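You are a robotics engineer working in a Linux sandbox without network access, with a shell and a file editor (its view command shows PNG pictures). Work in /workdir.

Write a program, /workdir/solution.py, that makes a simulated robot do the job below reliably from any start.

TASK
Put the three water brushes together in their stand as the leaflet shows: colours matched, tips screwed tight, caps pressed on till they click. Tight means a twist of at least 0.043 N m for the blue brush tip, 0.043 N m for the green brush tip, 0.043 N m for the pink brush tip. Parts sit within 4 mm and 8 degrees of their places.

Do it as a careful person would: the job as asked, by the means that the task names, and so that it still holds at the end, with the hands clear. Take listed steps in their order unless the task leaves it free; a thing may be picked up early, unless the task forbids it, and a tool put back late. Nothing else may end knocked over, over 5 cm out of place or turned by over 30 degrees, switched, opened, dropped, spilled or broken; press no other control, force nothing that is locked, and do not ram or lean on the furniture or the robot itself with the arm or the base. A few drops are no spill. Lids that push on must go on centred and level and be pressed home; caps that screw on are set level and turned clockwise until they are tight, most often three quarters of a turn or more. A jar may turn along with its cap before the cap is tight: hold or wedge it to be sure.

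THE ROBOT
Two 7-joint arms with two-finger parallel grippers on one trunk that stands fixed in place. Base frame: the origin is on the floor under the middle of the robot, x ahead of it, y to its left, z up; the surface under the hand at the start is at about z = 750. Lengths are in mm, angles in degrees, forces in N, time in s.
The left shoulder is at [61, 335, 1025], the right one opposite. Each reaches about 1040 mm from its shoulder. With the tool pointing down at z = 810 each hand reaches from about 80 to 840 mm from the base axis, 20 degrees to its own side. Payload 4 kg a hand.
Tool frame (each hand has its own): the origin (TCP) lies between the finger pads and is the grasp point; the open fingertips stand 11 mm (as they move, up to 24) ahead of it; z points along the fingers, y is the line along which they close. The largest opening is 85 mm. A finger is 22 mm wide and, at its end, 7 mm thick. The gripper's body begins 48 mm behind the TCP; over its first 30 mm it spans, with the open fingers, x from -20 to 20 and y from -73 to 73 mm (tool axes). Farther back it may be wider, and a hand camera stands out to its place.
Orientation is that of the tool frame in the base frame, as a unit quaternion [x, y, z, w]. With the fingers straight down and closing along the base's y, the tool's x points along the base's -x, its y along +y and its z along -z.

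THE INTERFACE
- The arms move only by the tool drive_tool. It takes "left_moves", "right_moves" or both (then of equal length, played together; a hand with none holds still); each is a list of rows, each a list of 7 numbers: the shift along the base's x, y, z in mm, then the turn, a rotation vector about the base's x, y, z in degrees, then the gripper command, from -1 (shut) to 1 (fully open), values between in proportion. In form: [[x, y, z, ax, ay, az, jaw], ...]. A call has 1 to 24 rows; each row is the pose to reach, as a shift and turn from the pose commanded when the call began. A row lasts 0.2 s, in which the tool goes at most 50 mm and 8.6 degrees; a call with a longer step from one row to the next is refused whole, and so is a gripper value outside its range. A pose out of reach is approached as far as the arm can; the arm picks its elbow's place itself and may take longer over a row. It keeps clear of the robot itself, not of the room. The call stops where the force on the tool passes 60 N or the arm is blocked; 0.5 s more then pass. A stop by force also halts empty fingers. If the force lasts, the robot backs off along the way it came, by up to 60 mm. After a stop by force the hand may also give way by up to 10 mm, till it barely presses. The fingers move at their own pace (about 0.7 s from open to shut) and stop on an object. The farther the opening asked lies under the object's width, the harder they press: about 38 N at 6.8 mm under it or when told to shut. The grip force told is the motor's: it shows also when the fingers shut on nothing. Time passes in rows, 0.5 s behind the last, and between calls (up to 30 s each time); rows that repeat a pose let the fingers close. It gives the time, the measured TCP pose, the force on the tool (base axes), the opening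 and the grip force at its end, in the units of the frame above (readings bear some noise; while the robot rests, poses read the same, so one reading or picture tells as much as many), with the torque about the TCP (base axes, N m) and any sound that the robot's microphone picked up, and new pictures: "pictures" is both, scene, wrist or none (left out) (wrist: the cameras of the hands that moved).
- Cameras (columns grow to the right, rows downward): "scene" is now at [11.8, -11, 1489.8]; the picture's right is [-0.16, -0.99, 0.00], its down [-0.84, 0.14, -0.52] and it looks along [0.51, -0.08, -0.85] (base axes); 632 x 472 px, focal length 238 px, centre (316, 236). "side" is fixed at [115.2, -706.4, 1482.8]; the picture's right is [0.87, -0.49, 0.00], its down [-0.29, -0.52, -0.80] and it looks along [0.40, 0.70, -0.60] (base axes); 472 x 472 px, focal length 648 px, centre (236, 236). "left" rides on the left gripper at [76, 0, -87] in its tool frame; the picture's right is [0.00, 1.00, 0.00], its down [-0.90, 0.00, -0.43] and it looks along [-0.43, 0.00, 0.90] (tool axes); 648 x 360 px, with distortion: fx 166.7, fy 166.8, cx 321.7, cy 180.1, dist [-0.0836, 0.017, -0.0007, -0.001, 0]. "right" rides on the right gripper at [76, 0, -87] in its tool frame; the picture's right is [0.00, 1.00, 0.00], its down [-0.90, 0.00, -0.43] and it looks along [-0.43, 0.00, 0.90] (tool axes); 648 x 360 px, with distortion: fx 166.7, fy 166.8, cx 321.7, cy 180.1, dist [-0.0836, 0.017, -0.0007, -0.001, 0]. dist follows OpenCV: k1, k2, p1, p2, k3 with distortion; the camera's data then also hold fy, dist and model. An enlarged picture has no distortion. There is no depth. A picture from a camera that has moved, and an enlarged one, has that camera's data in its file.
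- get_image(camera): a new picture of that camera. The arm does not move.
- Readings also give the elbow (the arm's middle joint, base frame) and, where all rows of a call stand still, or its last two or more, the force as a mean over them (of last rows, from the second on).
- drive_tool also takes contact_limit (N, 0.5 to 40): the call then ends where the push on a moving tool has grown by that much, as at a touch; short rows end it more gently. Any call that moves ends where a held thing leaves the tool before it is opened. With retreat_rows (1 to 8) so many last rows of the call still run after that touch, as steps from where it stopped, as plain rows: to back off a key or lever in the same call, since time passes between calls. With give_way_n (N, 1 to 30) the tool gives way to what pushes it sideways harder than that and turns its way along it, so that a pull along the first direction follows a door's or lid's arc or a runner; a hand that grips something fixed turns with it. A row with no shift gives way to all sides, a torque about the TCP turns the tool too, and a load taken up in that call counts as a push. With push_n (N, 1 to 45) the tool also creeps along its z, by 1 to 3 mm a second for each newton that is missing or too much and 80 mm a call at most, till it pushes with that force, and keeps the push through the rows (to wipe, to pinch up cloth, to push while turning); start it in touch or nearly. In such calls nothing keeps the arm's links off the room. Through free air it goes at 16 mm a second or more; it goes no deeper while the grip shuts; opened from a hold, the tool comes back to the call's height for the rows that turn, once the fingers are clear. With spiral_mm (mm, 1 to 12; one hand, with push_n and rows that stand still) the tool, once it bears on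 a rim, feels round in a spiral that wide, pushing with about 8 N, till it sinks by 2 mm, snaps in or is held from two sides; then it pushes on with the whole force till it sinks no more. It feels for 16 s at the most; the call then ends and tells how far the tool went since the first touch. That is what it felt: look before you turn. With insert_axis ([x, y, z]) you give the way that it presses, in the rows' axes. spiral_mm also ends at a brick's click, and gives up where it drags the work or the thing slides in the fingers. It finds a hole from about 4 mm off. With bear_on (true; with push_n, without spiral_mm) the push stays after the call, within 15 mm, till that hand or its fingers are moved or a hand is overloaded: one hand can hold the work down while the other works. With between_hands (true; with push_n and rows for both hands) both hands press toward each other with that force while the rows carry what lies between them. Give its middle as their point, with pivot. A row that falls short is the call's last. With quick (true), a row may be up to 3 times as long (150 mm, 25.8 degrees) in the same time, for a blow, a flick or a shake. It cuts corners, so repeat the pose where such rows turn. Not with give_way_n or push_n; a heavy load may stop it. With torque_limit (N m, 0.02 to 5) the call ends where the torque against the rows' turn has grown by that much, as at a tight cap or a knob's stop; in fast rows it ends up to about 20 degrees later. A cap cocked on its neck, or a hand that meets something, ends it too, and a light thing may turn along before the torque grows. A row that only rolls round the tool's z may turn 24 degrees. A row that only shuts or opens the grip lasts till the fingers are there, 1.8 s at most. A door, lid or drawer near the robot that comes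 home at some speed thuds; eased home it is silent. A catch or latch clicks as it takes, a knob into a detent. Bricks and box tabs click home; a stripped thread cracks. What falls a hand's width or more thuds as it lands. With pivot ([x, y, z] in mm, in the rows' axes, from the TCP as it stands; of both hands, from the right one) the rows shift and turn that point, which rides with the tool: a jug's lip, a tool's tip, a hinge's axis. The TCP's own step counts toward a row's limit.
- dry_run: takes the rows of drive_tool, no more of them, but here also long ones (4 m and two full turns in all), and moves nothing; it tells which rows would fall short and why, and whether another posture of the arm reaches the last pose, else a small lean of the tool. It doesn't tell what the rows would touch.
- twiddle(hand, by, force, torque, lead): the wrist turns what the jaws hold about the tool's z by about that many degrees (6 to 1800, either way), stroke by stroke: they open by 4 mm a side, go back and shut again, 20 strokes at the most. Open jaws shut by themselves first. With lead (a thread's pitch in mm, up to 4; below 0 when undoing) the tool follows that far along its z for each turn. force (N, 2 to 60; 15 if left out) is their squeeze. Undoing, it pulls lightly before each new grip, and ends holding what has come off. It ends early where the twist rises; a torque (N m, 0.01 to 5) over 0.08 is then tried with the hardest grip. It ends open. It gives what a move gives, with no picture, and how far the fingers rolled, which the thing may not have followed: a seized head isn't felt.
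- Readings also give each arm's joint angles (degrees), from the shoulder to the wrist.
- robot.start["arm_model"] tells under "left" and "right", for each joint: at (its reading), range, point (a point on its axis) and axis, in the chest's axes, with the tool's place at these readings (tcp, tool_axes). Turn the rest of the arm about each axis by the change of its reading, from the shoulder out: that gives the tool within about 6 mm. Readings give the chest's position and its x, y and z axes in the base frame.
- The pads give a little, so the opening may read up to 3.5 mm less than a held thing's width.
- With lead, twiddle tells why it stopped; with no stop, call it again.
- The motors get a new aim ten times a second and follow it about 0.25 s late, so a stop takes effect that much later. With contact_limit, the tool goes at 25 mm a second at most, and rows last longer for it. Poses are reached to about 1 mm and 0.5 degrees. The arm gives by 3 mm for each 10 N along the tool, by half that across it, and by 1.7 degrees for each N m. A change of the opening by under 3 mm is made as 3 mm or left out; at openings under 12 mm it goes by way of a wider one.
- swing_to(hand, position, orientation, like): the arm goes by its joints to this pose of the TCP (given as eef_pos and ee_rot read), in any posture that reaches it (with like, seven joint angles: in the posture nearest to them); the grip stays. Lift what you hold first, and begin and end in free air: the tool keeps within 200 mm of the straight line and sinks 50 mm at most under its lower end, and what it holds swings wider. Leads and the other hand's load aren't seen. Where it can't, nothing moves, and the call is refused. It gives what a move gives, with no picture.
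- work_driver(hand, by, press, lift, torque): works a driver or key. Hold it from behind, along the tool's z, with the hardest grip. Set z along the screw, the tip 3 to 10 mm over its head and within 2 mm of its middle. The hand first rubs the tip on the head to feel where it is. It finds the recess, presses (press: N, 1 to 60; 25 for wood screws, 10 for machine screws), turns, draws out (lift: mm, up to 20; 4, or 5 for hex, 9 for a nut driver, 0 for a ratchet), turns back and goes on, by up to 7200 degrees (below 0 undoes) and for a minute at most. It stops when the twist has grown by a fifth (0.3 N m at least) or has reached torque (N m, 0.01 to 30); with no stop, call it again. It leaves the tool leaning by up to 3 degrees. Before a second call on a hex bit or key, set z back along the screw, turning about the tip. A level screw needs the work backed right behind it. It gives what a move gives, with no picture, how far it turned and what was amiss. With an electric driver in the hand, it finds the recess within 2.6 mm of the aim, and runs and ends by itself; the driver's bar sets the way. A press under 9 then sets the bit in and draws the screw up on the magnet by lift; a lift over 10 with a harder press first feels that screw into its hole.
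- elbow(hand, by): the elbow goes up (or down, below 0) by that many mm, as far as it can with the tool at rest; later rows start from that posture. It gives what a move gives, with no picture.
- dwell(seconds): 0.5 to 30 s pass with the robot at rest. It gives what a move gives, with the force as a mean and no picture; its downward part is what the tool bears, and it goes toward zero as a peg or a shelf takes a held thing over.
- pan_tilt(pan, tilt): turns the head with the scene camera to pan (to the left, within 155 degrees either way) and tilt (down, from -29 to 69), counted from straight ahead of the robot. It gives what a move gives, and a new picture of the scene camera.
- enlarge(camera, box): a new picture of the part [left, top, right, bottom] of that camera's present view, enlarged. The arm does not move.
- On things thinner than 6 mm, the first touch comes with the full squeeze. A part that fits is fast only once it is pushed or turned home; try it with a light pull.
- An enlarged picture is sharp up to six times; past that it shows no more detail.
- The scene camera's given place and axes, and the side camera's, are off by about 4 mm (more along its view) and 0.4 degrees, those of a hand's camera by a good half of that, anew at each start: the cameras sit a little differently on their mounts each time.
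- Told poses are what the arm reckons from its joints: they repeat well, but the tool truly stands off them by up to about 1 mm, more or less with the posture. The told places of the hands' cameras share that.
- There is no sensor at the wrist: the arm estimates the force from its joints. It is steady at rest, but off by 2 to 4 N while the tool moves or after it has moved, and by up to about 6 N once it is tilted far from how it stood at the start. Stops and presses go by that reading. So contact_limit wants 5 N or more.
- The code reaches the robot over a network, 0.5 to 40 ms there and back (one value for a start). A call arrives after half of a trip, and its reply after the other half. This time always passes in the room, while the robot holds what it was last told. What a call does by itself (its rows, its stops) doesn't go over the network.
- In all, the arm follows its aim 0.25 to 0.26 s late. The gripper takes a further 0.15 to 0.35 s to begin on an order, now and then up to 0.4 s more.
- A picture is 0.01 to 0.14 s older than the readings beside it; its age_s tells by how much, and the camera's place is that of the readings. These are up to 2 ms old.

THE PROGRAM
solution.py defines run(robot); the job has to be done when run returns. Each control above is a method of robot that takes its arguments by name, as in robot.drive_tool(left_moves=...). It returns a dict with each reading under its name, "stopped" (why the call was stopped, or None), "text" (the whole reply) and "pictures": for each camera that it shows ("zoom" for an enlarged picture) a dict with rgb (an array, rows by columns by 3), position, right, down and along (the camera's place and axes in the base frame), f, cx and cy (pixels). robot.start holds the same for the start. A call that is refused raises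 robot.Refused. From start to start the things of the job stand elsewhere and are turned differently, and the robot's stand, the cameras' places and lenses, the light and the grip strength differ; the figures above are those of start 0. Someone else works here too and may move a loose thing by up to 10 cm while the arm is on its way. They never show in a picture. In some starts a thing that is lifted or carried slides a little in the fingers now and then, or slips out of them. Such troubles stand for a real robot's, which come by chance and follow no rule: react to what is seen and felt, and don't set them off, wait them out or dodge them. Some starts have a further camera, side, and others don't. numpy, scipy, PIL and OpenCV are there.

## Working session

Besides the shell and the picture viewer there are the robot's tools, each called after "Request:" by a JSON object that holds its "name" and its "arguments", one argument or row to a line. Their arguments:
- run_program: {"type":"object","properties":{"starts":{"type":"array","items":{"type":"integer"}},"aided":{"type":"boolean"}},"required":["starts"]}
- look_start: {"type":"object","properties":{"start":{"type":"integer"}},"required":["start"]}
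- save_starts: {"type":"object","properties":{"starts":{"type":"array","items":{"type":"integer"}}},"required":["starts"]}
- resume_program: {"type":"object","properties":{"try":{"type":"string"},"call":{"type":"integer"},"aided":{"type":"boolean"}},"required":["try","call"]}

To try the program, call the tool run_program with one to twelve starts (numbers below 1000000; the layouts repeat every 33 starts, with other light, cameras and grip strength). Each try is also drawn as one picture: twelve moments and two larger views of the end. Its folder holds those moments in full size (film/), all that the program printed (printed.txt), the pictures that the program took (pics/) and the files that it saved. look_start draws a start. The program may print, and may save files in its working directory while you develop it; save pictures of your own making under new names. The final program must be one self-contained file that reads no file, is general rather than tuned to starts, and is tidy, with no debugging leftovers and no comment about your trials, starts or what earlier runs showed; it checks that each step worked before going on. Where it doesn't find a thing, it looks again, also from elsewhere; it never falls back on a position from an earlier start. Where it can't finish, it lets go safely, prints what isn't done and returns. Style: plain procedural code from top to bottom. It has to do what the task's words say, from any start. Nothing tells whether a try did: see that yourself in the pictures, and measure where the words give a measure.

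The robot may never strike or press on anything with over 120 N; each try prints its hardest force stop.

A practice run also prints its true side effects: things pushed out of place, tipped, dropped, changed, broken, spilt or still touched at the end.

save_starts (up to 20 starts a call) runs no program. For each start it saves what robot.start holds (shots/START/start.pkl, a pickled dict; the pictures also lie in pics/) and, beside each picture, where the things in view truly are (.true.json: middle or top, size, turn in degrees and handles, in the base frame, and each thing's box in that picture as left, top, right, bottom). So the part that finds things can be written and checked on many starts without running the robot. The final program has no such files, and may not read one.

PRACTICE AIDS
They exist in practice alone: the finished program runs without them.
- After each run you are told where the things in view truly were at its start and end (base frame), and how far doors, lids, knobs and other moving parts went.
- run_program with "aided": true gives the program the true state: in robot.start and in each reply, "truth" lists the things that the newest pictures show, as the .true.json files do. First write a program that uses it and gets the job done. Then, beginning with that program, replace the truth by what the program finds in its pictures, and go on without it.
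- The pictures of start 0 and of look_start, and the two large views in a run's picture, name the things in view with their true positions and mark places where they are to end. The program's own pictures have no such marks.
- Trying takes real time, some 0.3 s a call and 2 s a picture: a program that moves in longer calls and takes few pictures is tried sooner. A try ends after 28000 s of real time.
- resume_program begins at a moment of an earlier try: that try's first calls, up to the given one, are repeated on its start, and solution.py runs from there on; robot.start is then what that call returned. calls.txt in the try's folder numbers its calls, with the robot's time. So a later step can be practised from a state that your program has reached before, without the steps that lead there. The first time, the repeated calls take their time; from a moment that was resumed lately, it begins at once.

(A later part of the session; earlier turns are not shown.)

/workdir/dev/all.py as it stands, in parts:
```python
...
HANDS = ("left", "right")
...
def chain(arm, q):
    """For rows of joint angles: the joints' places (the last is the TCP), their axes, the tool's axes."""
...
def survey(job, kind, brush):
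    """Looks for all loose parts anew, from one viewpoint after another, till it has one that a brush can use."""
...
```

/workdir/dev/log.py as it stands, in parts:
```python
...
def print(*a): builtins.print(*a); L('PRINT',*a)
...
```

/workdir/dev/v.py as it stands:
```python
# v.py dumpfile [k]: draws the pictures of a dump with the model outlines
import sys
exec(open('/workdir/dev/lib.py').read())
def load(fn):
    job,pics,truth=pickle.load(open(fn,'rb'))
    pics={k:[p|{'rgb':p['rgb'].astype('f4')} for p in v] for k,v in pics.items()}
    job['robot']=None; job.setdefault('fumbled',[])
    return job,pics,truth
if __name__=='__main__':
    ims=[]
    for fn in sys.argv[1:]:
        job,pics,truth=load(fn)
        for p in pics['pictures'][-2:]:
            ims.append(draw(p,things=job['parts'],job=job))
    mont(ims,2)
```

View /workdir/dev/o.png

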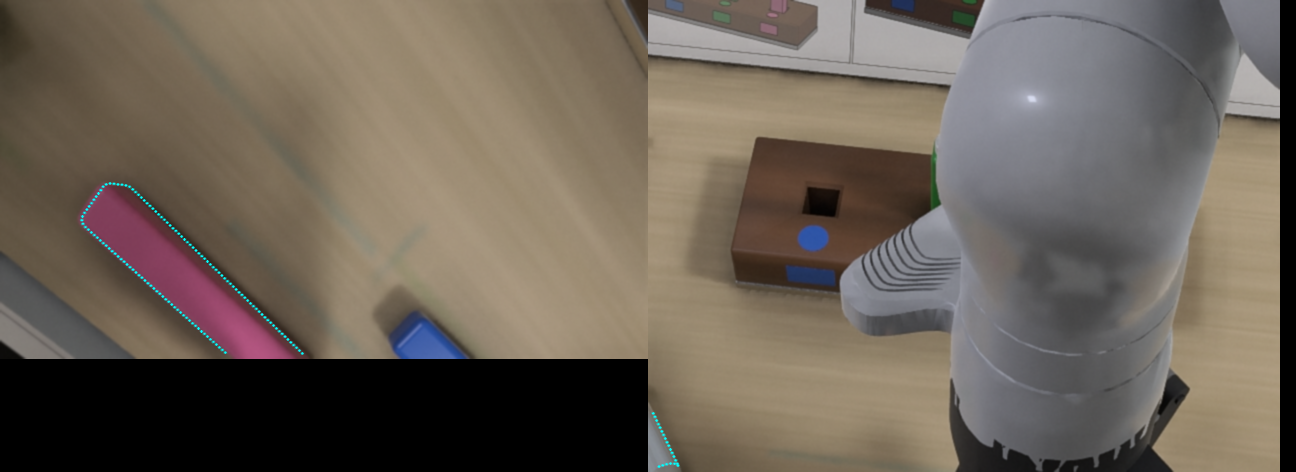

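Request:
{"name": "run_program", "arguments": {
  "starts": [44,46,33,34,35,36,37,38,39,40],
  "aided": true
}}

```text
start 44: the program ran to its end; ended at 1107 s after 642 calls; force stops 0; side effects: none; picture: runs/031_start44/film.png
truly, at the start (base frame, mm): water brush stand middle [704.0, 50.0, 780.0], turned -50.0 degrees; blue brush barrel middle [601.0, -42.0, 770.0], turned 135.0 degrees; green brush barrel middle [636.0, -7.0, 770.0], turned 135.0 degrees; pink brush barrel middle [565.0, -77.0, 770.0], turned 135.0 degrees; blue brush tip middle [745.0, 105.0, 769.0], turned -36.0 degrees; water brush cap middle [828.0, -41.0, 771.0], turned -27.0 degrees; green brush tip middle [373.0, 36.0, 755.0], turned -114.0 degrees; water brush cap middle [713.0, -59.0, 771.0], turned 178.0 degrees; pink brush tip middle [434.0, 17.0, 768.0], turned 131.0 degrees; water brush cap middle [517.0, 35.0, 771.0], turned -149.0 degrees
truly, at the end (base frame, mm): water brush stand middle [704.0, 50.0, 780.0], turned -50.0 degrees; blue brush barrel middle [662.0, 100.0, 818.0], turned 39.0 degrees; green brush barrel middle [703.0, 50.0, 818.0], turned 40.0 degrees; pink brush barrel middle [745.0, 0.0, 818.0], turned 38.0 degrees; blue brush tip middle [662.0, 100.0, 879.0], turned -64.0 degrees; water brush cap middle [662.0, 100.0, 884.0], turned 71.0 degrees; green brush tip middle [703.0, 50.0, 881.0], turned -123.0 degrees; water brush cap middle [703.0, 50.0, 884.0], turned 141.0 degrees; pink brush tip middle [745.0, 0.0, 883.0], turned -83.0 degrees; water brush cap middle [745.0, 0.0, 884.0], turned 177.0 degrees
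The tip of the green brush: the fingers missed the green tip.
All three brushes are together.
robot time 1107, cpu 71, calls 642

start 46: the program ran to its end; ended at 1462 s after 793 calls; force stops 0; side effects: none; picture: runs/031_start46/film.png
truly, at the start (base frame, mm): water brush stand middle [436.0, 7.0, 780.0], turned 100.0 degrees; blue brush barrel middle [295.0, -4.0, 770.0], turned 90.0 degrees; green brush barrel middle [345.0, -4.0, 770.0], turned 90.0 degrees; pink brush barrel middle [245.0, -4.0, 770.0], turned 90.0 degrees; blue brush tip middle [491.0, 243.0, 756.0], turned 172.0 degrees; water brush cap middle [272.0, -110.0, 771.0], turned 146.0 degrees; green brush tip middle [298.0, 66.0, 768.0], turned -180.0 degrees; water brush cap middle [468.0, -231.0, 771.0], turned -155.0 degrees; pink brush tip middle [350.0, -97.0, 768.0], turned 85.0 degrees; water brush cap middle [462.0, -167.0, 771.0], turned -155.0 degrees; leaflet middle [622.0, 0.0, 895.0], turned -90.0 degrees; water brush drawing board middle [465.0, 0.0, 762.0], turned -90.0 degrees
truly, at the end (base frame, mm): water brush stand middle [436.0, 7.0, 780.0], turned 100.0 degrees; blue brush barrel middle [447.0, -57.0, 818.0], turned 101.0 degrees; green brush barrel middle [436.0, 7.0, 818.0], turned 99.0 degrees; pink brush barrel middle [425.0, 71.0, 818.0], turned -82.0 degrees; blue brush tip middle [443.0, 237.0, 756.0], turned -75.0 degrees; water brush cap middle [425.0, 71.0, 884.0], turned 67.0 degrees; green brush tip middle [436.0, 7.0, 881.0], turned -66.0 degrees; water brush cap middle [468.0, -231.0, 771.0], turned -155.0 degrees; pink brush tip middle [425.0, 71.0, 883.0], turned -36.0 degrees; water brush cap middle [436.0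, 7.0, 884.0], turned -140.0 degrees
The tip of the blue brush: the blue tip has moved.
The tip of the blue brush: no good grip was found.
The tip of the blue brush: no good grip was found.
The tip of the blue brush: no good grip was found.
The tip of the blue brush: no good grip was found.
The tip of the blue brush: no good grip was found.
The tip of the blue brush: no good grip was found.
The tip of the blue brush: no good grip was found.
Not done: tip of the blue brush, cap of the blue brush.
robot time 1462, cpu 360, calls 793

start 33: the program ran to its end; ended at 929 s after 469 calls; force stops 0; side effects: none; picture: runs/031_start33/film.png
truly, at the start (base frame, mm): water brush stand middle [520.0, 0.0, 780.0], turned -90.0 degrees; blue brush barrel middle [395.0, -4.0, 770.0], turned 89.0 degrees; green brush barrel middle [445.0, -4.0, 770.0], turned 89.0 degrees; pink brush barrel middle [345.0, -4.0, 770.0], turned 89.0 degrees; blue brush tip middle [574.0, 183.0, 769.0], turned 48.0 degrees; water brush cap middle [516.0, -232.0, 771.0], turned -147.0 degrees; green brush tip middle [431.0, 80.0, 767.0], turned -176.0 degrees; water brush cap middle [567.0, -182.0, 771.0], turned 13.0 degrees; pink brush tip middle [576.0, 3.0, 767.0], turned -56.0 degrees; water brush cap middle [390.0, -152.0, 771.0], turned 24.0 degrees; leaflet middle [722.0, 0.0, 895.0], turned -90.0 degrees; water brush drawing board middle [565.0, 0.0, 762.0], turned -90.0 degrees
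truly, at the end (base frame, mm): water brush stand middle [520.0, 0.0, 780.0], turned -90.0 degrees; blue brush barrel middle [520.0, 65.0, 818.0], turned -92.0 degrees; green brush barrel middle [520.0, 0.0, 818.0], turned -93.0 degrees; pink brush barrel middle [519.0, -65.0, 818.0], turned 88.0 degrees; blue brush tip middle [520.0, 65.0, 879.0], turned 59.0 degrees; water brush cap middle [519.0, -65.0, 884.0], turned -152.0 degrees; green brush tip middle [520.0, 0.0, 881.0], turned -78.0 degrees; water brush cap middle [520.0, 0.0, 884.0], turned 178.0 degrees; pink brush tip middle [519.0, -65.0, 883.0], turned -122.0 degrees; water brush cap middle [520.0, 65.0, 884.0], turned 44.0 degrees
All three brushes are together.
robot time 929, cpu 56, calls 465

start 34: the program ran to its end; ended at 899 s after 451 calls; force stops 0; side effects: none; picture: runs/031_start34/film.png
truly, at the start (base frame, mm): water brush stand middle [479.0, 103.0, 780.0], turned -77.0 degrees; blue brush barrel middle [345.0, 95.0, 770.0], turned 90.0 degrees; green brush barrel middle [395.0, 95.0, 770.0], turned 90.0 degrees; pink brush barrel middle [295.0, 95.0, 770.0], turned 90.0 degrees; blue brush tip middle [360.0, 331.0, 769.0], turned 146.0 degrees; water brush cap middle [404.0, -37.0, 771.0], turned -108.0 degrees; green brush tip middle [268.0, 139.0, 768.0], turned 90.0 degrees; water brush cap middle [363.0, -104.0, 771.0], turned -34.0 degrees; pink brush tip middle [524.0, 278.0, 768.0], turned -170.0 degrees; water brush cap middle [322.0, 15.0, 771.0], turned -81.0 degrees; leaflet middle [672.0, 100.0, 895.0], turned -90.0 degrees; water brush drawing board middle [515.0, 100.0, 762.0], turned -90.0 degrees
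truly, at the end (base frame, mm): water brush stand middle [479.0, 103.0, 780.0], turned -77.0 degrees; blue brush barrel middle [464.0, 166.0, 818.0], turned -78.0 degrees; green brush barrel middle [479.0, 103.0, 818.0], turned -79.0 degrees; pink brush barrel middle [494.0, 40.0, 818.0], turned 103.0 degrees; blue brush tip middle [464.0, 166.0, 879.0], turned 56.0 degrees; water brush cap middle [479.0, 103.0, 884.0], turned -170.0 degrees; green brush tip middle [479.0, 103.0, 881.0], turned 175.0 degrees; water brush cap middle [494.0, 40.0, 884.0], turned -152.0 degrees; pink brush tip middle [494.0, 40.0, 883.0], turned -79.0 degrees; water brush cap middle [464.0, 166.0, 884.0], turned -33.0 degrees
All three brushes are together.
robot time 899, cpu 61, calls 447

start 35: the program ran to its end; ended at 1011 s after 533 calls; force stops 0; side effects: none; picture: runs/031_start35/film.png
truly, at the start (base frame, mm): water brush stand middle [439.0, 3.0, 780.0], turned 84.0 degrees; blue brush barrel middle [295.0, 45.0, 770.0], turned 90.0 degrees; green brush barrel middle [345.0, 45.0, 770.0], turned 90.0 degrees; pink brush barrel middle [245.0, 45.0, 770.0], turned 90.0 degrees; blue brush tip middle [245.0, 148.0, 769.0], turned -153.0 degrees; water brush cap middle [312.0, -99.0, 771.0], turned 174.0 degrees; green brush tip middle [286.0, 144.0, 767.0], turned 18.0 degrees; water brush cap middle [487.0, -150.0, 771.0], turned -43.0 degrees; pink brush tip middle [425.0, 190.0, 767.0], turned 38.0 degrees; water brush cap middle [362.0, -213.0, 759.0], turned 131.0 degrees; leaflet middle [622.0, 50.0, 895.0], turned -90.0 degrees; water brush drawing board middle [465.0, 50.0, 762.0], turned -90.0 degrees
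truly, at the end (base frame, mm): water brush stand middle [439.0, 3.0, 780.0], turned 84.0 degrees; blue brush barrel middle [432.0, -62.0, 818.0], turned -9.0 degrees; green brush barrel middle [439.0, 3.0, 818.0], turned -98.0 degrees; pink brush barrel middle [446.0, 68.0, 818.0], turned -98.0 degrees; blue brush tip middle [432.0, -62.0, 879.0], turned -36.0 degrees; water brush cap middle [439.0, 3.0, 884.0], turned -158.0 degrees; green brush tip middle [439.0, 3.0, 881.0], turned 97.0 degrees; water brush cap middle [432.0, -62.0, 884.0], turned -143.0 degrees; pink brush tip middle [446.0, 68.0, 883.0], turned -37.0 degrees; water brush cap middle [446.0, 68.0, 884.0], turned 110.0 degrees
The tip of the pink brush: the left arm was stopped on its way: stopped (left hand): the held thing left the tool; the commanded pose is now the measured one.
The tip of the blue brush: the right arm did not take the way that was planned.
All three brushes are together.
robot time 1011, cpu 64, calls 518

start 36: the program ran to its end; ended at 946 s after 460 calls; force stops 0; side effects: none; picture: runs/031_start36/film.png
truly, at the start (base frame, mm): water brush stand middle [450.0, 167.0, 780.0], turned 95.0 degrees; blue brush barrel middle [295.0, 146.0, 770.0], turned 91.0 degrees; green brush barrel middle [345.0, 146.0, 770.0], turned 91.0 degrees; pink brush barrel middle [245.0, 146.0, 770.0], turned 91.0 degrees; blue brush tip middle [449.0, 320.0, 769.0], turned 34.0 degrees; water brush cap middle [454.0, -25.0, 771.0], turned 98.0 degrees; green brush tip middle [373.0, 182.0, 767.0], turned -67.0 degrees; water brush cap middle [251.0, -29.0, 771.0], turned -20.0 degrees; pink brush tip middle [248.0, 257.0, 767.0], turned 134.0 degrees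; water brush cap middle [547.0, -124.0, 759.0], turned -36.0 degrees; leaflet middle [622.0, 150.0, 895.0], turned -90.0 degrees; water brush drawing board middle [465.0, 150.0, 762.0], turned -90.0 degrees
truly, at the end (base frame, mm): water brush stand middle [450.0, 167.0, 780.0], turned 95.0 degrees; blue brush barrel middle [456.0, 102.0, 818.0], turned 94.0 degrees; green brush barrel middle [450.0, 167.0, 818.0], turned -87.0 degrees; pink brush barrel middle [444.0, 232.0, 818.0], turned -87.0 degrees; blue brush tip middle [456.0, 102.0, 879.0], turned -117.0 degrees; water brush cap middle [450.0, 167.0, 884.0], turned 75.0 degrees; green brush tip middle [450.0, 167.0, 881.0], turned -87.0 degrees; water brush cap middle [456.0, 102.0, 884.0], turned -161.0 degrees; pink brush tip middle [444.0, 232.0, 883.0], turned -161.0 degrees; water brush cap middle [444.0, 232.0, 884.0], turned -96.0 degrees
All three brushes are together.
robot time 946, cpu 58, calls 460

start 37: the program ran to its end; ended at 944 s after 457 calls; force stops 0; side effects: none; picture: runs/031_start37/film.png
truly, at the start (base frame, mm): water brush stand middle [470.0, 150.0, 780.0], turned -90.0 degrees; blue brush barrel middle [345.0, 146.0, 770.0], turned 89.0 degrees; green brush barrel middle [395.0, 146.0, 770.0], turned 89.0 degrees; pink brush barrel middle [295.0, 146.0, 770.0], turned 89.0 degrees; blue brush tip middle [554.0, 273.0, 769.0], turned -20.0 degrees; water brush cap middle [377.0, 67.0, 771.0], turned 36.0 degrees; green brush tip middle [235.0, 306.0, 756.0], turned -10.0 degrees; water brush cap middle [458.0, 11.0, 771.0], turned -112.0 degrees; pink brush tip middle [371.0, 242.0, 768.0], turned 142.0 degrees; water brush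 cap middle [314.0, 56.0, 771.0], turned 53.0 degrees; leaflet middle [672.0, 150.0, 895.0], turned -90.0 degrees; water brush drawing board middle [515.0, 150.0, 762.0], turned -90.0 degrees
truly, at the end (base frame, mm): water brush stand middle [470.0, 150.0, 780.0], turned -90.0 degrees; blue brush barrel middle [470.0, 215.0, 818.0], turned -92.0 degrees; green brush barrel middle [470.0, 150.0, 818.0], turned -93.0 degrees; pink brush barrel middle [470.0, 85.0, 818.0], turned 88.0 degrees; blue brush tip middle [470.0, 215.0, 879.0], turned 94.0 degrees; water brush cap middle [470.0, 150.0, 884.0], turned 122.0 degrees; green brush tip middle [470.0, 150.0, 881.0], turned -106.0 degrees; water brush cap middle [470.0, 215.0, 884.0], turned -8.0 degrees; pink brush tip middle [470.0, 85.0, 883.0], turned -84.0 degrees; water brush cap middle [470.0, 85.0, 884.0], turned -151.0 degrees
All three brushes are together.
robot time 944, cpu 63, calls 457

start 38: the program ran to its end; ended at 930 s after 475 calls; force stops 0; side effects: none; picture: runs/031_start38/film.png
truly, at the start (base frame, mm): water brush stand middle [419.0, 172.0, 780.0], turned 91.0 degrees; blue brush barrel middle [295.0, 196.0, 770.0], turned 89.0 degrees; green brush barrel middle [345.0, 196.0, 770.0], turned 89.0 degrees; pink brush barrel middle [245.0, 196.0, 770.0], turned 89.0 degrees; blue brush tip middle [208.0, 318.0, 769.0], turned -93.0 degrees; water brush cap middle [489.0, 218.0, 771.0], turned -156.0 degrees; green brush tip middle [260.0, 70.0, 768.0], turned -130.0 degrees; water brush cap middle [458.0, -25.0, 771.0], turned 92.0 degrees; pink brush tip middle [426.0, 415.0, 768.0], turned -179.0 degrees; water brush cap middle [498.0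, 80.0, 771.0], turned -28.0 degrees; leaflet middle [622.0, 200.0, 895.0], turned -90.0 degrees; water brush drawing board middle [465.0, 200.0, 762.0], turned -90.0 degrees
truly, at the end (base frame, mm): water brush stand middle [419.0, 172.0, 780.0], turned 91.0 degrees; blue brush barrel middle [420.0, 107.0, 818.0], turned 88.0 degrees; green brush barrel middle [419.0, 172.0, 818.0], turned -92.0 degrees; pink brush barrel middle [418.0, 237.0, 818.0], turned -92.0 degrees; blue brush tip middle [420.0, 107.0, 879.0], turned 74.0 degrees; water brush cap middle [419.0, 172.0, 884.0], turned 102.0 degrees; green brush tip middle [419.0, 172.0, 881.0], turned 40.0 degrees; water brush cap middle [418.0, 237.0, 884.0], turned -30.0 degrees; pink brush tip middle [418.0, 237.0, 883.0], turned 57.0 degrees; water brush cap middle [420.0, 107.0, 884.0], turned -140.0 degrees
The tip of the blue brush: the right arm was stopped on its way: stopped (right hand): the held thing left the tool; the commanded pose is now the measured one.
All three brushes are together.
robot time 930, cpu 70, calls 475

start 39: the program ran to its end; ended at 945 s after 488 calls; force stops 0; side effects: none; picture: runs/031_start39/film.png
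truly, at the start (base frame, mm): water brush stand middle [470.0, 0.0, 780.0], turned -90.0 degrees; blue brush barrel middle [345.0, -5.0, 770.0], turned 89.0 degrees; green brush barrel middle [395.0, -5.0, 770.0], turned 89.0 degrees; pink brush barrel middle [295.0, -5.0, 770.0], turned 89.0 degrees; blue brush tip middle [375.0, 153.0, 769.0], turned 6.0 degrees; water brush cap middle [310.0, -102.0, 771.0], turned 67.0 degrees; green brush tip middle [347.0, -103.0, 767.0], turned -89.0 degrees; water brush cap middle [537.0, -153.0, 771.0], turned -62.0 degrees; pink brush tip middle [269.0, 122.0, 767.0], turned 164.0 degrees; water brush cap middle [400.0, -122.0, 771.0], turned -114.0 degrees; leaflet middle [672.0, 0.0, 895.0], turned -90.0 degrees; water brush drawing board middle [515.0, 0.0, 762.0], turned -90.0 degrees
truly, at the end (base frame, mm): water brush stand middle [470.0, 0.0, 780.0], turned -90.0 degrees; blue brush barrel middle [470.0, 65.0, 818.0], turned -3.0 degrees; green brush barrel middle [470.0, 0.0, 818.0], turned 88.0 degrees; pink brush barrel middle [470.0, -65.0, 818.0], turned 88.0 degrees; blue brush tip middle [470.0, 65.0, 879.0], turned 88.0 degrees; water brush cap middle [470.0, -65.0, 884.0], turned 72.0 degrees; green brush tip middle [470.0, 0.0, 881.0], turned -45.0 degrees; water brush cap middle [470.0, 65.0, 884.0], turned -12.0 degrees; pink brush tip middle [470.0, -65.0, 883.0], turned -79.0 degrees; water brush cap middle [470.0, 0.0, 884.0], turned -150.0 degrees
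The barrel of the blue brush: the left arm was stopped on its way: stopped (left hand): the held thing left the tool; the commanded pose is now the measured one.
The tip of the green brush: the right arm was stopped on its way: stopped (right hand): the held thing left the tool; the commanded pose is now the measured one.
All three brushes are together.
robot time 945, cpu 72, calls 488

start 40: the program ran to its end; ended at 930 s after 486 calls; force stops 0; side effects: none; picture: runs/031_start40/film.png
truly, at the start (base frame, mm): water brush stand middle [520.0, 100.0, 780.0], turned -90.0 degrees; blue brush barrel middle [395.0, 96.0, 770.0], turned 89.0 degrees; green brush barrel middle [445.0, 96.0, 770.0], turned 89.0 degrees; pink brush barrel middle [345.0, 96.0, 770.0], turned 89.0 degrees; blue brush tip middle [306.0, 68.0, 769.0], turned -150.0 degrees; water brush cap middle [371.0, 12.0, 771.0], turned -47.0 degrees; green brush tip middle [342.0, 174.0, 768.0], turned 157.0 degrees; water brush cap middle [561.0, -118.0, 771.0], turned -14.0 degrees; pink brush tip middle [386.0, 173.0, 768.0], turned -94.0 degrees; water brush cap middle [351.0, -44.0, 771.0], turned -143.0 degrees; leaflet middle [722.0, 100.0, 895.0], turned -90.0 degrees; water brush drawing board middle [565.0, 100.0, 762.0], turned -90.0 degrees
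truly, at the end (base frame, mm): water brush stand middle [578.0, 29.0, 780.0], turned -91.0 degrees; blue brush barrel middle [578.0, 94.0, 818.0], turned -93.0 degrees; green brush barrel middle [578.0, 29.0, 818.0], turned -92.0 degrees; pink brush barrel middle [577.0, -36.0, 818.0], turned 87.0 degrees; blue brush tip middle [578.0, 94.0, 879.0], turned 57.0 degrees; water brush cap middle [578.0, 29.0, 884.0], turned -17.0 degrees; green brush tip middle [578.0, 29.0, 881.0], turned 146.0 degrees; water brush cap middle [577.0, -36.0, 884.0], turned -62.0 degrees; pink brush tip middle [577.0, -36.0, 883.0], turned 57.0 degrees; water brush cap middle [578.0, 94.0, 884.0], turned 3.0 degrees
The cap of the green brush: the right arm was stopped on its way: stopped (right hand): the held thing left the tool; the commanded pose is now the measured one.
All three brushes are together.
robot time 930, cpu 69, calls 482
```

```bash
cd /workdir; grep -v "watch m" runs/031_start46/log.txt | grep -A60 "DONE tip pink\|DONE tip green" | grep "blue\|push\|searched\|drive" | cut -c1-170 | sed -n 1,60p; grep -h "REFUSED\|SETBACK" runs/031_start35/log.txt | cut -c1-200
```

```text
 412.7 c226     drive_tool  stopped in row 8 (right hand): touch  [440.2, -14.0, 879.7] [2.0, -2.1, 3.7] 12.4
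 544.2 c252  examine blue tip 0.84 err[-1.6  0.  -0.6] tilt 89/91
 544.2 c252  plan blue tip NONE
 544.2 c252  plan blue tip NONE
 544.2 c252  plan push blue tip ('left', array([-117.2,   25.8,    0. ]), array([ 2.2, -2.9, -9.3]))
 552.9 c256   second look blue tip 0.84 err[-1.6 -0.1 -0.6] tilt 89/91 [-0.  0.  0.]
 552.9 c256  do_step SETBACK the blue tip has moved
 552.9 c256  PRINT The tip of the blue brush: the blue tip has moved.
 559.3 c261  examine blue tip 0.83 err[-3.7  0.1 -1.1] tilt 89/91
 559.3 c261  plan blue tip NONE
 559.3 c261  plan blue tip NONE
 559.3 c261  plan push blue tip ('left', array([-117.3,   25.5,    0. ]), array([ 2.2, -2.8, -9.3]))
 570.9 c265   second look blue tip 0.87 err[-1.7 -1.3 -0. ] tilt 90/91 [ 2.  -1.2  0.5]
 589.7 c276  searched [430.7 254.5 756. ] 110.0 missing []
 592.3 c279  examine blue tip 0.78 err[-1.7 -0.8 -0.8] tilt 90/91
 592.3 c279  plan blue tip NONE
 592.3 c279  plan blue tip NONE
 592.3 c279  plan push blue tip ('left', array([47.4, 27.9, -0. ]), array([  0.,   0., -10.]))
 606.1 c283   second look blue tip 0.86 err[-1.7 -1.1 -1.3] tilt 90/91 [ 0.2 -0.  -0.3]
 618.4 c291  searched [465.  249.8 754.7] 77.5 missing []
 619.9 c294  examine blue tip 0.79 err[-2.1 -0.5 -0.6] tilt 89/91
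 619.9 c294  plan blue tip NONE
 619.9 c294  plan blue tip NONE
 619.9 c294  plan push blue tip ('left', array([47.4, 27.9, -0. ]), array([  0.,   0., -10.]))
 632.8 c298   second look blue tip 0.88 err[-1.7 -1.  -1.3] tilt 90/91 [ 0.6 -0.3 -0.2]
 644.9 c306  searched [465.  250.  754.7] 77.5 missing []
 646.4 c309  examine blue tip 0.80 err[-2.1 -0.6 -1. ] tilt 91/91
 646.4 c309  plan blue tip NONE
 646.4 c309  plan blue tip NONE
 646.4 c309  plan push blue tip ('left', array([47.4, 28. , -0. ]), array([  0.,   0., -10.]))
 659.2 c313   second look blue tip 0.87 err[-1.4 -0.8 -0.9] tilt 90/91 [0.9 0.  0.2]
 671.3 c321  searched [465.2 250.2 755.1] 77.5 missing []
 671.3 c321  PRINT The tip of the blue brush: no good grip was found.
 676.8 c326  examine blue tip 0.79 err[-2.2 -0.5 -0.8] tilt 90/91
 676.8 c326  plan blue tip NONE
 676.8 c326  plan blue tip NONE
 676.8 c326  plan push blue tip ('left', array([47.4, 27.9, -0. ]), array([  0.,   0., -10.]))
 689.7 c330   second look blue tip 0.86 err[-1.8 -0.8 -0.9] tilt 90/91 [ 0.6 -0.1  0.2]
 701.8 c338  searched [464.9 250.2 755.1] 77.5 missing []
 703.3 c341  examine blue tip 0.77 err[-2.2 -0.6 -0.8] tilt 90/91
 703.3 c341  plan blue tip NONE
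 703.3 c341  plan blue tip NONE
 703.3 c341  plan push blue tip ('left', array([47.4, 27.9, -0. ]), array([  0.,   0., -10.]))
 716.4 c345   second look blue tip 0.86 err[-1.5 -1.  -0.9] tilt 90/91 [ 0.8 -0.2  0.3]
 728.4 c353  searched [465.2 250.  755.1] 77.5 missing []
 729.9 c356  examine blue tip 0.80 err[-2.1 -0.8 -0.9] tilt 91/91
 729.9 c356  plan blue tip NONE
 729.9 c356  plan blue tip NONE
 729.9 c356  plan push blue tip ('left', array([47.4, 27.9, -0. ]), array([  0.,   0., -10.]))
 742.8 c360   second look blue tip 0.88 err[-1.5 -1.1 -1. ] tilt 90/91 [ 0.9 -0.  -0. ]
 754.8 c368  searched [465.1 249.9 755. ] 77.5 missing []
 756.2 c371  examine blue tip 0.80 err[-2.1 -0.6 -0.9] tilt 91/91
 756.2 c371  plan blue tip NONE
 756.2 c371  plan blue tip NONE
 756.2 c371  plan push blue tip ('left', array([47.4, 27.9, -0. ]), array([  0.,   0., -10.]))
 769.1 c375   second look blue tip 0.88 err[-1.8 -0.9 -1.1] tilt 91/91 [ 0.6 -0.   0. ]
 781.1 c383  searched [464.9 250.1 754.9] 77.5 missing []
 781.1 c383  PRINT The tip of the blue brush: no good grip was found.
 786.6 c388  examine blue tip 0.80 err[-2.4 -0.6 -0.6] tilt 89/91
 215.6 c157  set_on SETBACK the left arm was stopped on its way: stopped (left hand): the held thing left the tool; the commanded pose is now the measured one
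 431.8 c234  REFUSED swing_to it found no way there; nothing moved [-10.7  53.2 -73.4 125.2 -99.3 -15.1  45.9] [-25.6  47.4 -52.4 123.6 -58.9  26.9  87.4]
 431.8 c234  REFUSED swing_to it found no way there; nothing moved [-10.7  53.2 -73.4 125.2 -99.3 -15.1  45.9] [-24.1  47.9 -54.4 123.8 -62.9  22.8  83.2]
 431.8 c234  REFUSED swing_to it found no way there; nothing moved [-10.7  53.2 -73.4 125.2 -99.3 -15.1  45.9] [-22.6  48.4 -56.4 124.  -66.8  18.7  78.9]
 431.8 c234  REFUSED swing_to it found no way there; nothing moved [-10.7  53.2 -73.4 125.2 -99.3 -15.1  45.9] [-21.   48.9 -58.4 124.1 -70.8  14.6  74.7]
 431.8 c234  REFUSED swing_to it found no way there; nothing moved [-10.7  53.2 -73.4 125.2 -99.3 -15.1  45.9] [-19.5  49.4 -60.4 124.3 -74.7  10.5  70.4]
 433.0 c235  REFUSED swing_to it found no way there; nothing moved [-10.6  53.2 -73.3 125.2 -99.2 -15.1  45.8] [-13.2  39.2 -44.1 125.7 -71.6  26.1  99.7]
 433.0 c235  REFUSED swing_to it found no way there; nothing moved [-10.6  53.2 -73.3 125.2 -99.2 -15.1  45.8] [-12.9  40.6 -47.  125.6 -74.3  22.   94.3]
 433.0 c235  REFUSED swing_to it found no way there; nothing moved [-10.6  53.2 -73.3 125.2 -99.2 -15.1  45.8] [-12.6  42.  -49.9 125.6 -77.1  17.9  89. ]
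 433.0 c235  REFUSED swing_to it found no way there; nothing moved [-10.6  53.2 -73.3 125.2 -99.2 -15.1  45.8] [-12.4  43.4 -52.9 125.5 -79.9  13.8  83.6]
 433.0 c235  REFUSED swing_to it found no way there; nothing moved [-10.6  53.2 -73.3 125.2 -99.2 -15.1  45.8] [-12.1  44.8 -55.8 125.5 -82.6   9.6  78.2]
 434.2 c236  REFUSED swing_to it found no way there; nothing moved [-10.6  53.2 -73.3 125.2 -99.2 -15.1  45.8] [-19.2  34.1 -57.6 127.6 -65.   15.   79.8]
 434.2 c236  REFUSED swing_to it found no way there; nothing moved [-10.6  53.2 -73.3 125.2 -99.2 -15.1  45.8] [-18.4  36.  -59.1 127.4 -68.4  12.   76.4]
 434.2 c236  REFUSED swing_to it found no way there; nothing moved [-10.6  53.2 -73.3 125.2 -99.2 -15.1  45.8] [-17.5  37.9 -60.7 127.1 -71.9   8.9  73. ]
 434.2 c236  REFUSED swing_to it found no way there; nothing moved [-10.6  53.2 -73.3 125.2 -99.2 -15.1  45.8] [-16.7  39.8 -62.3 126.9 -75.3   5.9  69.6]
 434.2 c236  REFUSED swing_to it found no way there; nothing moved [-10.6  53.2 -73.3 125.2 -99.2 -15.1  45.8] [-15.8  41.7 -63.9 126.6 -78.7   2.9  66.2]
 435.4 c237  set_on SETBACK the right arm did not take the way that was planned
 642.8 c304  check_brush SETBACK the pink tip is not in its place
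```

```bash
cd /workdir; cat > dev/t31.py <<'EOF'
exec(open('/workdir/dev/v.py').read().split("if __name__")[0])
import re
np.set_printoptions(precision=0,suppress=True,linewidth=200)
job,_,_=load(sorted(glob.glob('runs/031_start35/*survey.pkl'))[0])
seen=set()
for fn in sorted(glob.glob('runs/0[23]*/log.txt')):
    last=None
    for l in open(fn):
        if 'REFUSED swing' in l:
            a,b=[np.array(x.split(),float) for x in re.findall(r'\[([^\]]*)\]',l)]
            key=fn,l.split()[1]
            seen.add(key); last=(key,a,b)
        elif last:
            (f,c),a,b=last; last=None
            for h in HANDS:
                P,_,R=chain(job['arm'][h],[a,b])
                if abs(P[0,7,2]-850)<110 and P[0,7,0]>150 and abs(P[0,7,1])<450: print(f[5:16],c,h,a,b,'tcp',P[:,7].ravel(),'wr',P[0,5],'el',P[0,3],'z',10*R[0,:,2])
EOF
python3 dev/t31.py; ls runs/031_start46/*.pkl | sed -n 22,30p; python3 dev/v.py runs/031_start46/0252_examine.pkl runs/031_start46/0279_examine.pkl runs/031_start46/0256_fail.pkl
```

```text
runs/031_start46/0224_watch.pkl
runs/031_start46/0228_watch.pkl
runs/031_start46/0252_examine.pkl
runs/031_start46/0256_fail.pkl
runs/031_start46/0261_examine.pkl
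runs/031_start46/0279_examine.pkl
runs/031_start46/0294_examine.pkl
runs/031_start46/0309_examine.pkl
runs/031_start46/0321_fail.pklTraceback (most recent call last):
  File "/workdir/dev/t31.py", line 10, in <module>
    a,b=[np.array(x.split(),float) for x in re.findall(r'\[([^\]]*)\]',l)]
    ^^^
ValueError: not enough values to unpack (expected 2, got 0)
```

View /workdir/dev/o.png

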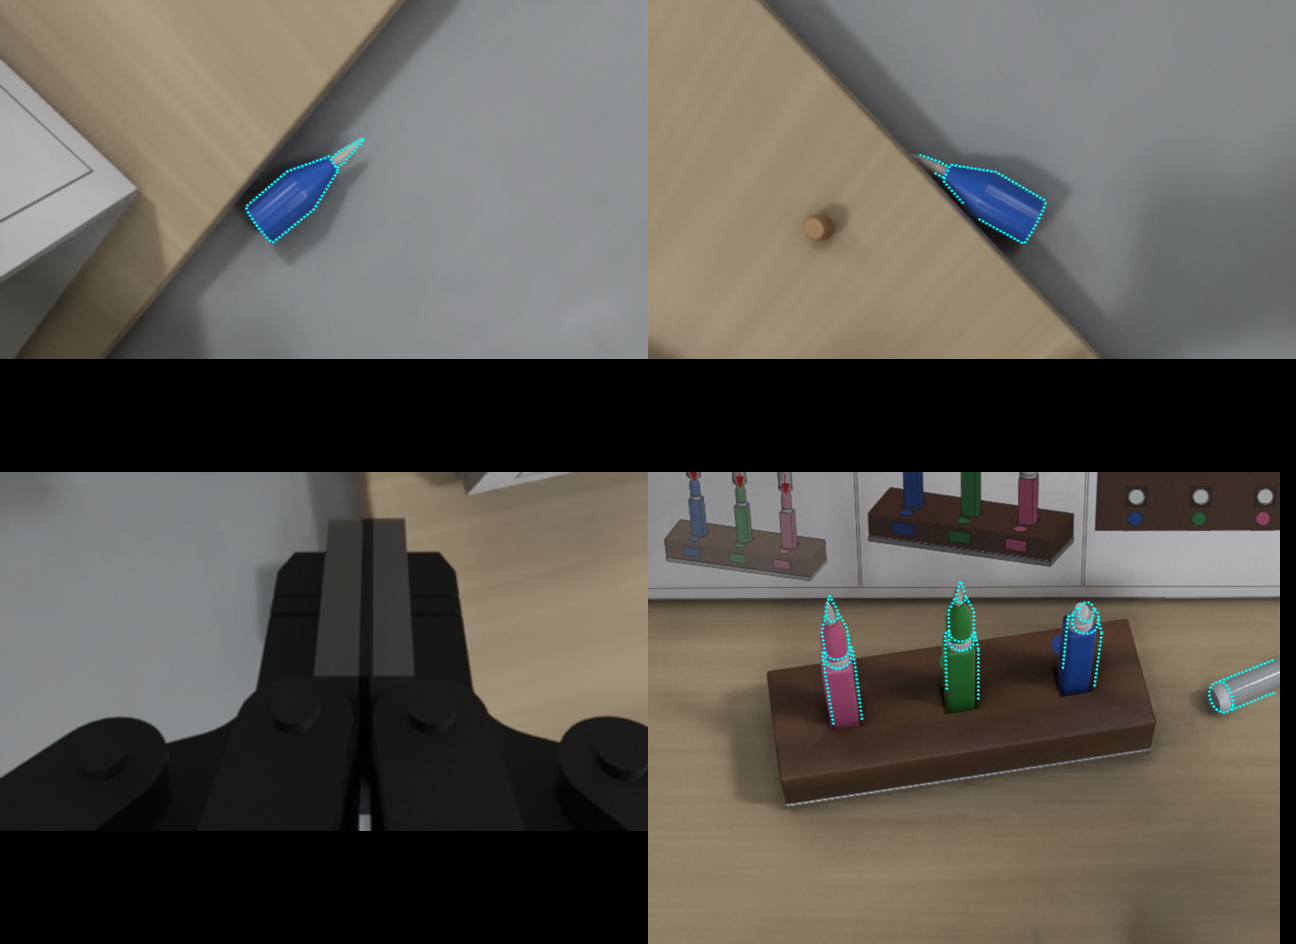

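```bash
cd /workdir; sed -i "s/if 'REFUSED swing' in l:/if 'REFUSED swing' in l and '[' in l:/" dev/t31.py; python3 dev/t31.py; grep -c "" runs/031_start35/calls.txt; grep -n "def swing_to\|swing" start0/*.txt 2>/dev/null | head -3
```

```text
022_start1/ c87 left [ 14.  16. -29. 129.  41.  24.   3.] [ -3.  11. -16. 139.  83. -17. -16.] tcp [383. 115. 893. 422. 151. 925.] wr [ 282.  150. 1183.] el [ 170.  309. 1430.] z [ 3. -1. -9.]
022_start1/ c87 right [ 14.  16. -29. 129.  41.  24.   3.] [ -3.  11. -16. 139.  83. -17. -16.] tcp [ 383. -115.  893.  422. -150.  925.] wr [ 282. -150. 1183.] el [ 170. -308. 1431.] z [ 3.  1. -9.]
023_start12 c113 left [ -19.   33.  -69.  132. -108.  -18.   34.] [-36.  52. -61. 130. -85.  11.  69.] tcp [356.  43. 894. 410.  44. 910.] wr [ 296.  186. 1162.] el [ 272.  412. 1379.] z [ 2. -5. -9.]
023_start12 c113 right [ -19.   33.  -69.  132. -108.  -18.   34.] [-36.  52. -61. 130. -85.  11.  69.] tcp [356. -43. 894. 410. -44. 910.] wr [ 296. -186. 1162.] el [ 272. -412. 1379.] z [ 2.  5. -9.]
023_start13 c50 left [ -13.   43.  -67.  124. -110.  -26.   34.] [-29.  65. -61. 122. -74.   6.  73.] tcp [378.  18. 868. 427.  -2. 868.] wr [ 336.  153. 1143.] el [ 333.  401. 1337.] z [ 1. -4. -9.]
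023_start13 c50 right [ -13.   43.  -67.  124. -110.  -26.   34.] [-29.  65. -61. 122. -74.   6.  73.] tcp [378. -18. 868. 428.   2. 869.] wr [ 336. -153. 1143.] el [ 333. -401. 1337.] z [ 1.  4. -9.]
023_start14 c127 left [ -2.  30. -66. 131.  74.  23.  83.] [-13.  31. -50. 131.  90. -12.  56.] tcp [303.  -7. 893. 354.  -4. 911.] wr [ 247.  123. 1168.] el [ 268.  345. 1391.] z [ 2. -4. -9.]
023_start14 c127 right [ -2.  30. -66. 131.  74.  23.  83.] [-13.  31. -50. 131.  90. -12.  56.] tcp [303.   7. 893. 354.   4. 911.] wr [ 247. -123. 1169.] el [ 268. -345. 1391.] z [ 2.  4. -9.]
023_start2/ c90 left [-10.  35. -67. 132.  89.  20. 110.] [-15.  29. -50. 131. 102.  -8.  73.] tcp [341.   8. 886. 380.  25. 907.] wr [ 279.  156. 1151.] el [ 293.  380. 1372.] z [ 2. -5. -9.]
023_start2/ c90 right [-10.  35. -67. 132.  89.  20. 110.] [-15.  29. -50. 131. 102.  -8.  73.] tcp [341.  -8. 887. 380. -25. 907.] wr [ 279. -156. 1151.] el [ 293. -380. 1372.] z [ 2.  5. -9.]
023_start7/ c112 left [  -4.   57.  -66.  116. -101.  -20.   -5.] [-13.  61. -58. 117. -89.   5.  32.] tcp [368. -93. 849. 401. -85. 865.] wr [ 369.   96. 1094.] el [ 409.  361. 1259.] z [-0. -6. -8.]
023_start7/ c112 right [  -4.   57.  -66.  116. -101.  -20.   -5.] [-13.  61. -58. 117. -89.   5.  32.] tcp [368.  93. 849. 401.  85. 865.] wr [ 369.  -96. 1094.] el [ 409. -360. 1259.] z [-0.  6. -8.]
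023_start9/ c46 left [ 29.  36.  -3. 116.  96. -32. 135.] [  3.  39. -38. 120.  60. -13.  97.] tcp [395. -77. 848. 429. -77. 890.] wr [ 395.  123. 1084.] el [ 281.  212. 1363.] z [-0. -6. -8.]
023_start9/ c46 right [ 29.  36.  -3. 116.  96. -32. 135.] [  3.  39. -38. 120.  60. -13.  97.] tcp [395.  77. 848. 429.  77. 890.] wr [ 395. -123. 1084.] el [ 281. -212. 1363.] z [-0.  6. -8.]
026_start13 c52 left [ 14.  16. -37. 121.  43.  20.  30.] [ -8.  37. -29. 126.  76. -28.  -4.] tcp [405.  12. 946. 455.  19. 892.] wr [ 285.  111. 1214.] el [ 172.  309. 1430.] z [ 4. -3. -9.]
026_start13 c52 right [ 14.  16. -37. 121.  43.  20.  30.] [ -8.  37. -29. 126.  76. -28.  -4.] tcp [405. -12. 946. 455. -19. 892.] wr [ 285. -110. 1214.] el [ 172. -309. 1430.] z [ 4.  3. -9.]
026_start17 c79 left [ -3.  34. -69. 124.  70.  33. 105.] [-11.  25. -42. 130.  86. -19.  79.] tcp [353.  -9. 905. 394.   0. 944.] wr [ 276.  103. 1184.] el [ 289.  350. 1378.] z [ 2. -4. -9.]
026_start17 c79 right [ -3.  34. -69. 124.  70.  33. 105.] [-11.  25. -42. 130.  86. -19.  79.] tcp [353.   9. 905. 393.  -0. 944.] wr [ 276. -103. 1184.] el [ 289. -350. 1378.] z [ 2.  4. -9.]
026_start18 c129 left [-14.  40. -73. 124. -97. -28.  30.] [-20.  34. -51. 122. -80.  13.  74.] tcp [403.  -8. 918. 460.   8. 946.] wr [ 318.  144. 1174.] el [ 315.  403. 1352.] z [ 3. -5. -8.]
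026_start18 c129 right [-14.  40. -73. 124. -97. -28.  30.] [-20.  34. -51. 122. -80.  13.  74.] tcp [403.   8. 918. 460.  -8. 946.] wr [ 318. -143. 1174.] el [ 315. -403. 1352.] z [ 3.  5. -8.]
031_start33 c277 left [ 32.  30. -27. 119. 100.  22.  44.] [ 13.  28. -23. 119. 103.  -7.  13.] tcp [430. -66. 885. 463. -17. 895.] wr [ 284.   45. 1134.] el [ 243.  224. 1389.] z [ 5. -4. -8.]
031_start33 c277 right [ 32.  30. -27. 119. 100.  22.  44.] [ 13.  28. -23. 119. 103.  -7.  13.] tcp [430.  66. 885. 462.  17. 895.] wr [ 284.  -44. 1134.] el [ 243. -224. 1389.] z [ 5.  4. -8.]
031_start34 c47 left [ 22.  25. -30. 115.  44.  42.  25.] [-12.  25. -21. 134.  78. -29.   7.] tcp [421.  95. 891. 447. 109. 906.] wr [ 324.   74. 1184.] el [ 224.  271. 1408.] z [ 3.  1. -9.]
031_start34 c47 right [ 22.  25. -30. 115.  44.  42.  25.] [-12.  25. -21. 134.  78. -29.   7.] tcp [ 421.  -94.  891.  447. -108.  906.] wr [ 324.  -74. 1184.] el [ 224. -271. 1408.] z [ 3. -1. -9.]
031_start34 c83 left [ 20.  17. -22. 126.  49.  25.  12.] [  6.  10.  -1. 140.  83. -25.   7.] tcp [427. 127. 902. 422. 151. 929.] wr [ 302.  145. 1184.] el [ 174.  296. 1428.] z [ 4. -1. -9.]
031_start34 c83 right [ 20.  17. -22. 126.  49.  25.  12.] [  6.  10.  -1. 140.  83. -25.   7.] tcp [ 427. -126.  902.  422. -151.  929.] wr [ 302. -144. 1184.] el [ 174. -296. 1428.] z [ 4.  1. -9.]
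031_start35 c236 left [-11.  53. -73. 125. -99. -15.  46.] [-16.  42. -64. 127. -79.   3.  66.] tcp [308. -73. 894. 352. -54. 931.] wr [ 329.  138. 1119.] el [ 386.  401. 1282.] z [-1. -7. -7.]
031_start35 c236 right [-11.  53. -73. 125. -99. -15.  46.] [-16.  42. -64. 127. -79.   3.  66.] tcp [308.  73. 894. 352.  54. 931.] wr [ 329. -138. 1119.] el [ 386. -401. 1282.] z [-1.  7. -7.]
031_start40 c84 left [  -0.   56.  -70.  116. -104.  -31.  -21.] [-10.  47. -44. 118. -80.  19.  41.] tcp [346. -86. 849. 425. -49. 887.] wr [ 345.   71. 1115.] el [ 404.  340. 1267.] z [ 0. -5. -9.]
031_start40 c84 right [  -0.   56.  -70.  116. -104.  -31.  -21.] [-10.  47. -44. 118. -80.  19.  41.] tcp [346.  86. 849. 425.  50. 887.] wr [ 345.  -71. 1116.] el [ 404. -340. 1267.] z [ 0.  5. -9.]
031_start40 c264 left [ 59.  27.  12. 109. -38.  14.  73.] [ 67.  29.  12. 113. -81. -21.  57.] tcp [ 419. -123.  913.  487.  -96.  941.] wr [ 324.   15. 1173.] el [ 166.  167. 1398.] z [ 3. -4. -8.]
031_start40 c264 right [ 59.  27.  12. 109. -38.  14.  73.] [ 67.  29.  12. 113. -81. -21.  57.] tcp [419. 123. 913. 487.  97. 941.] wr [ 324.  -15. 1173.] el [ 166. -167. 1398.] z [ 3.  4. -8.]
518
```

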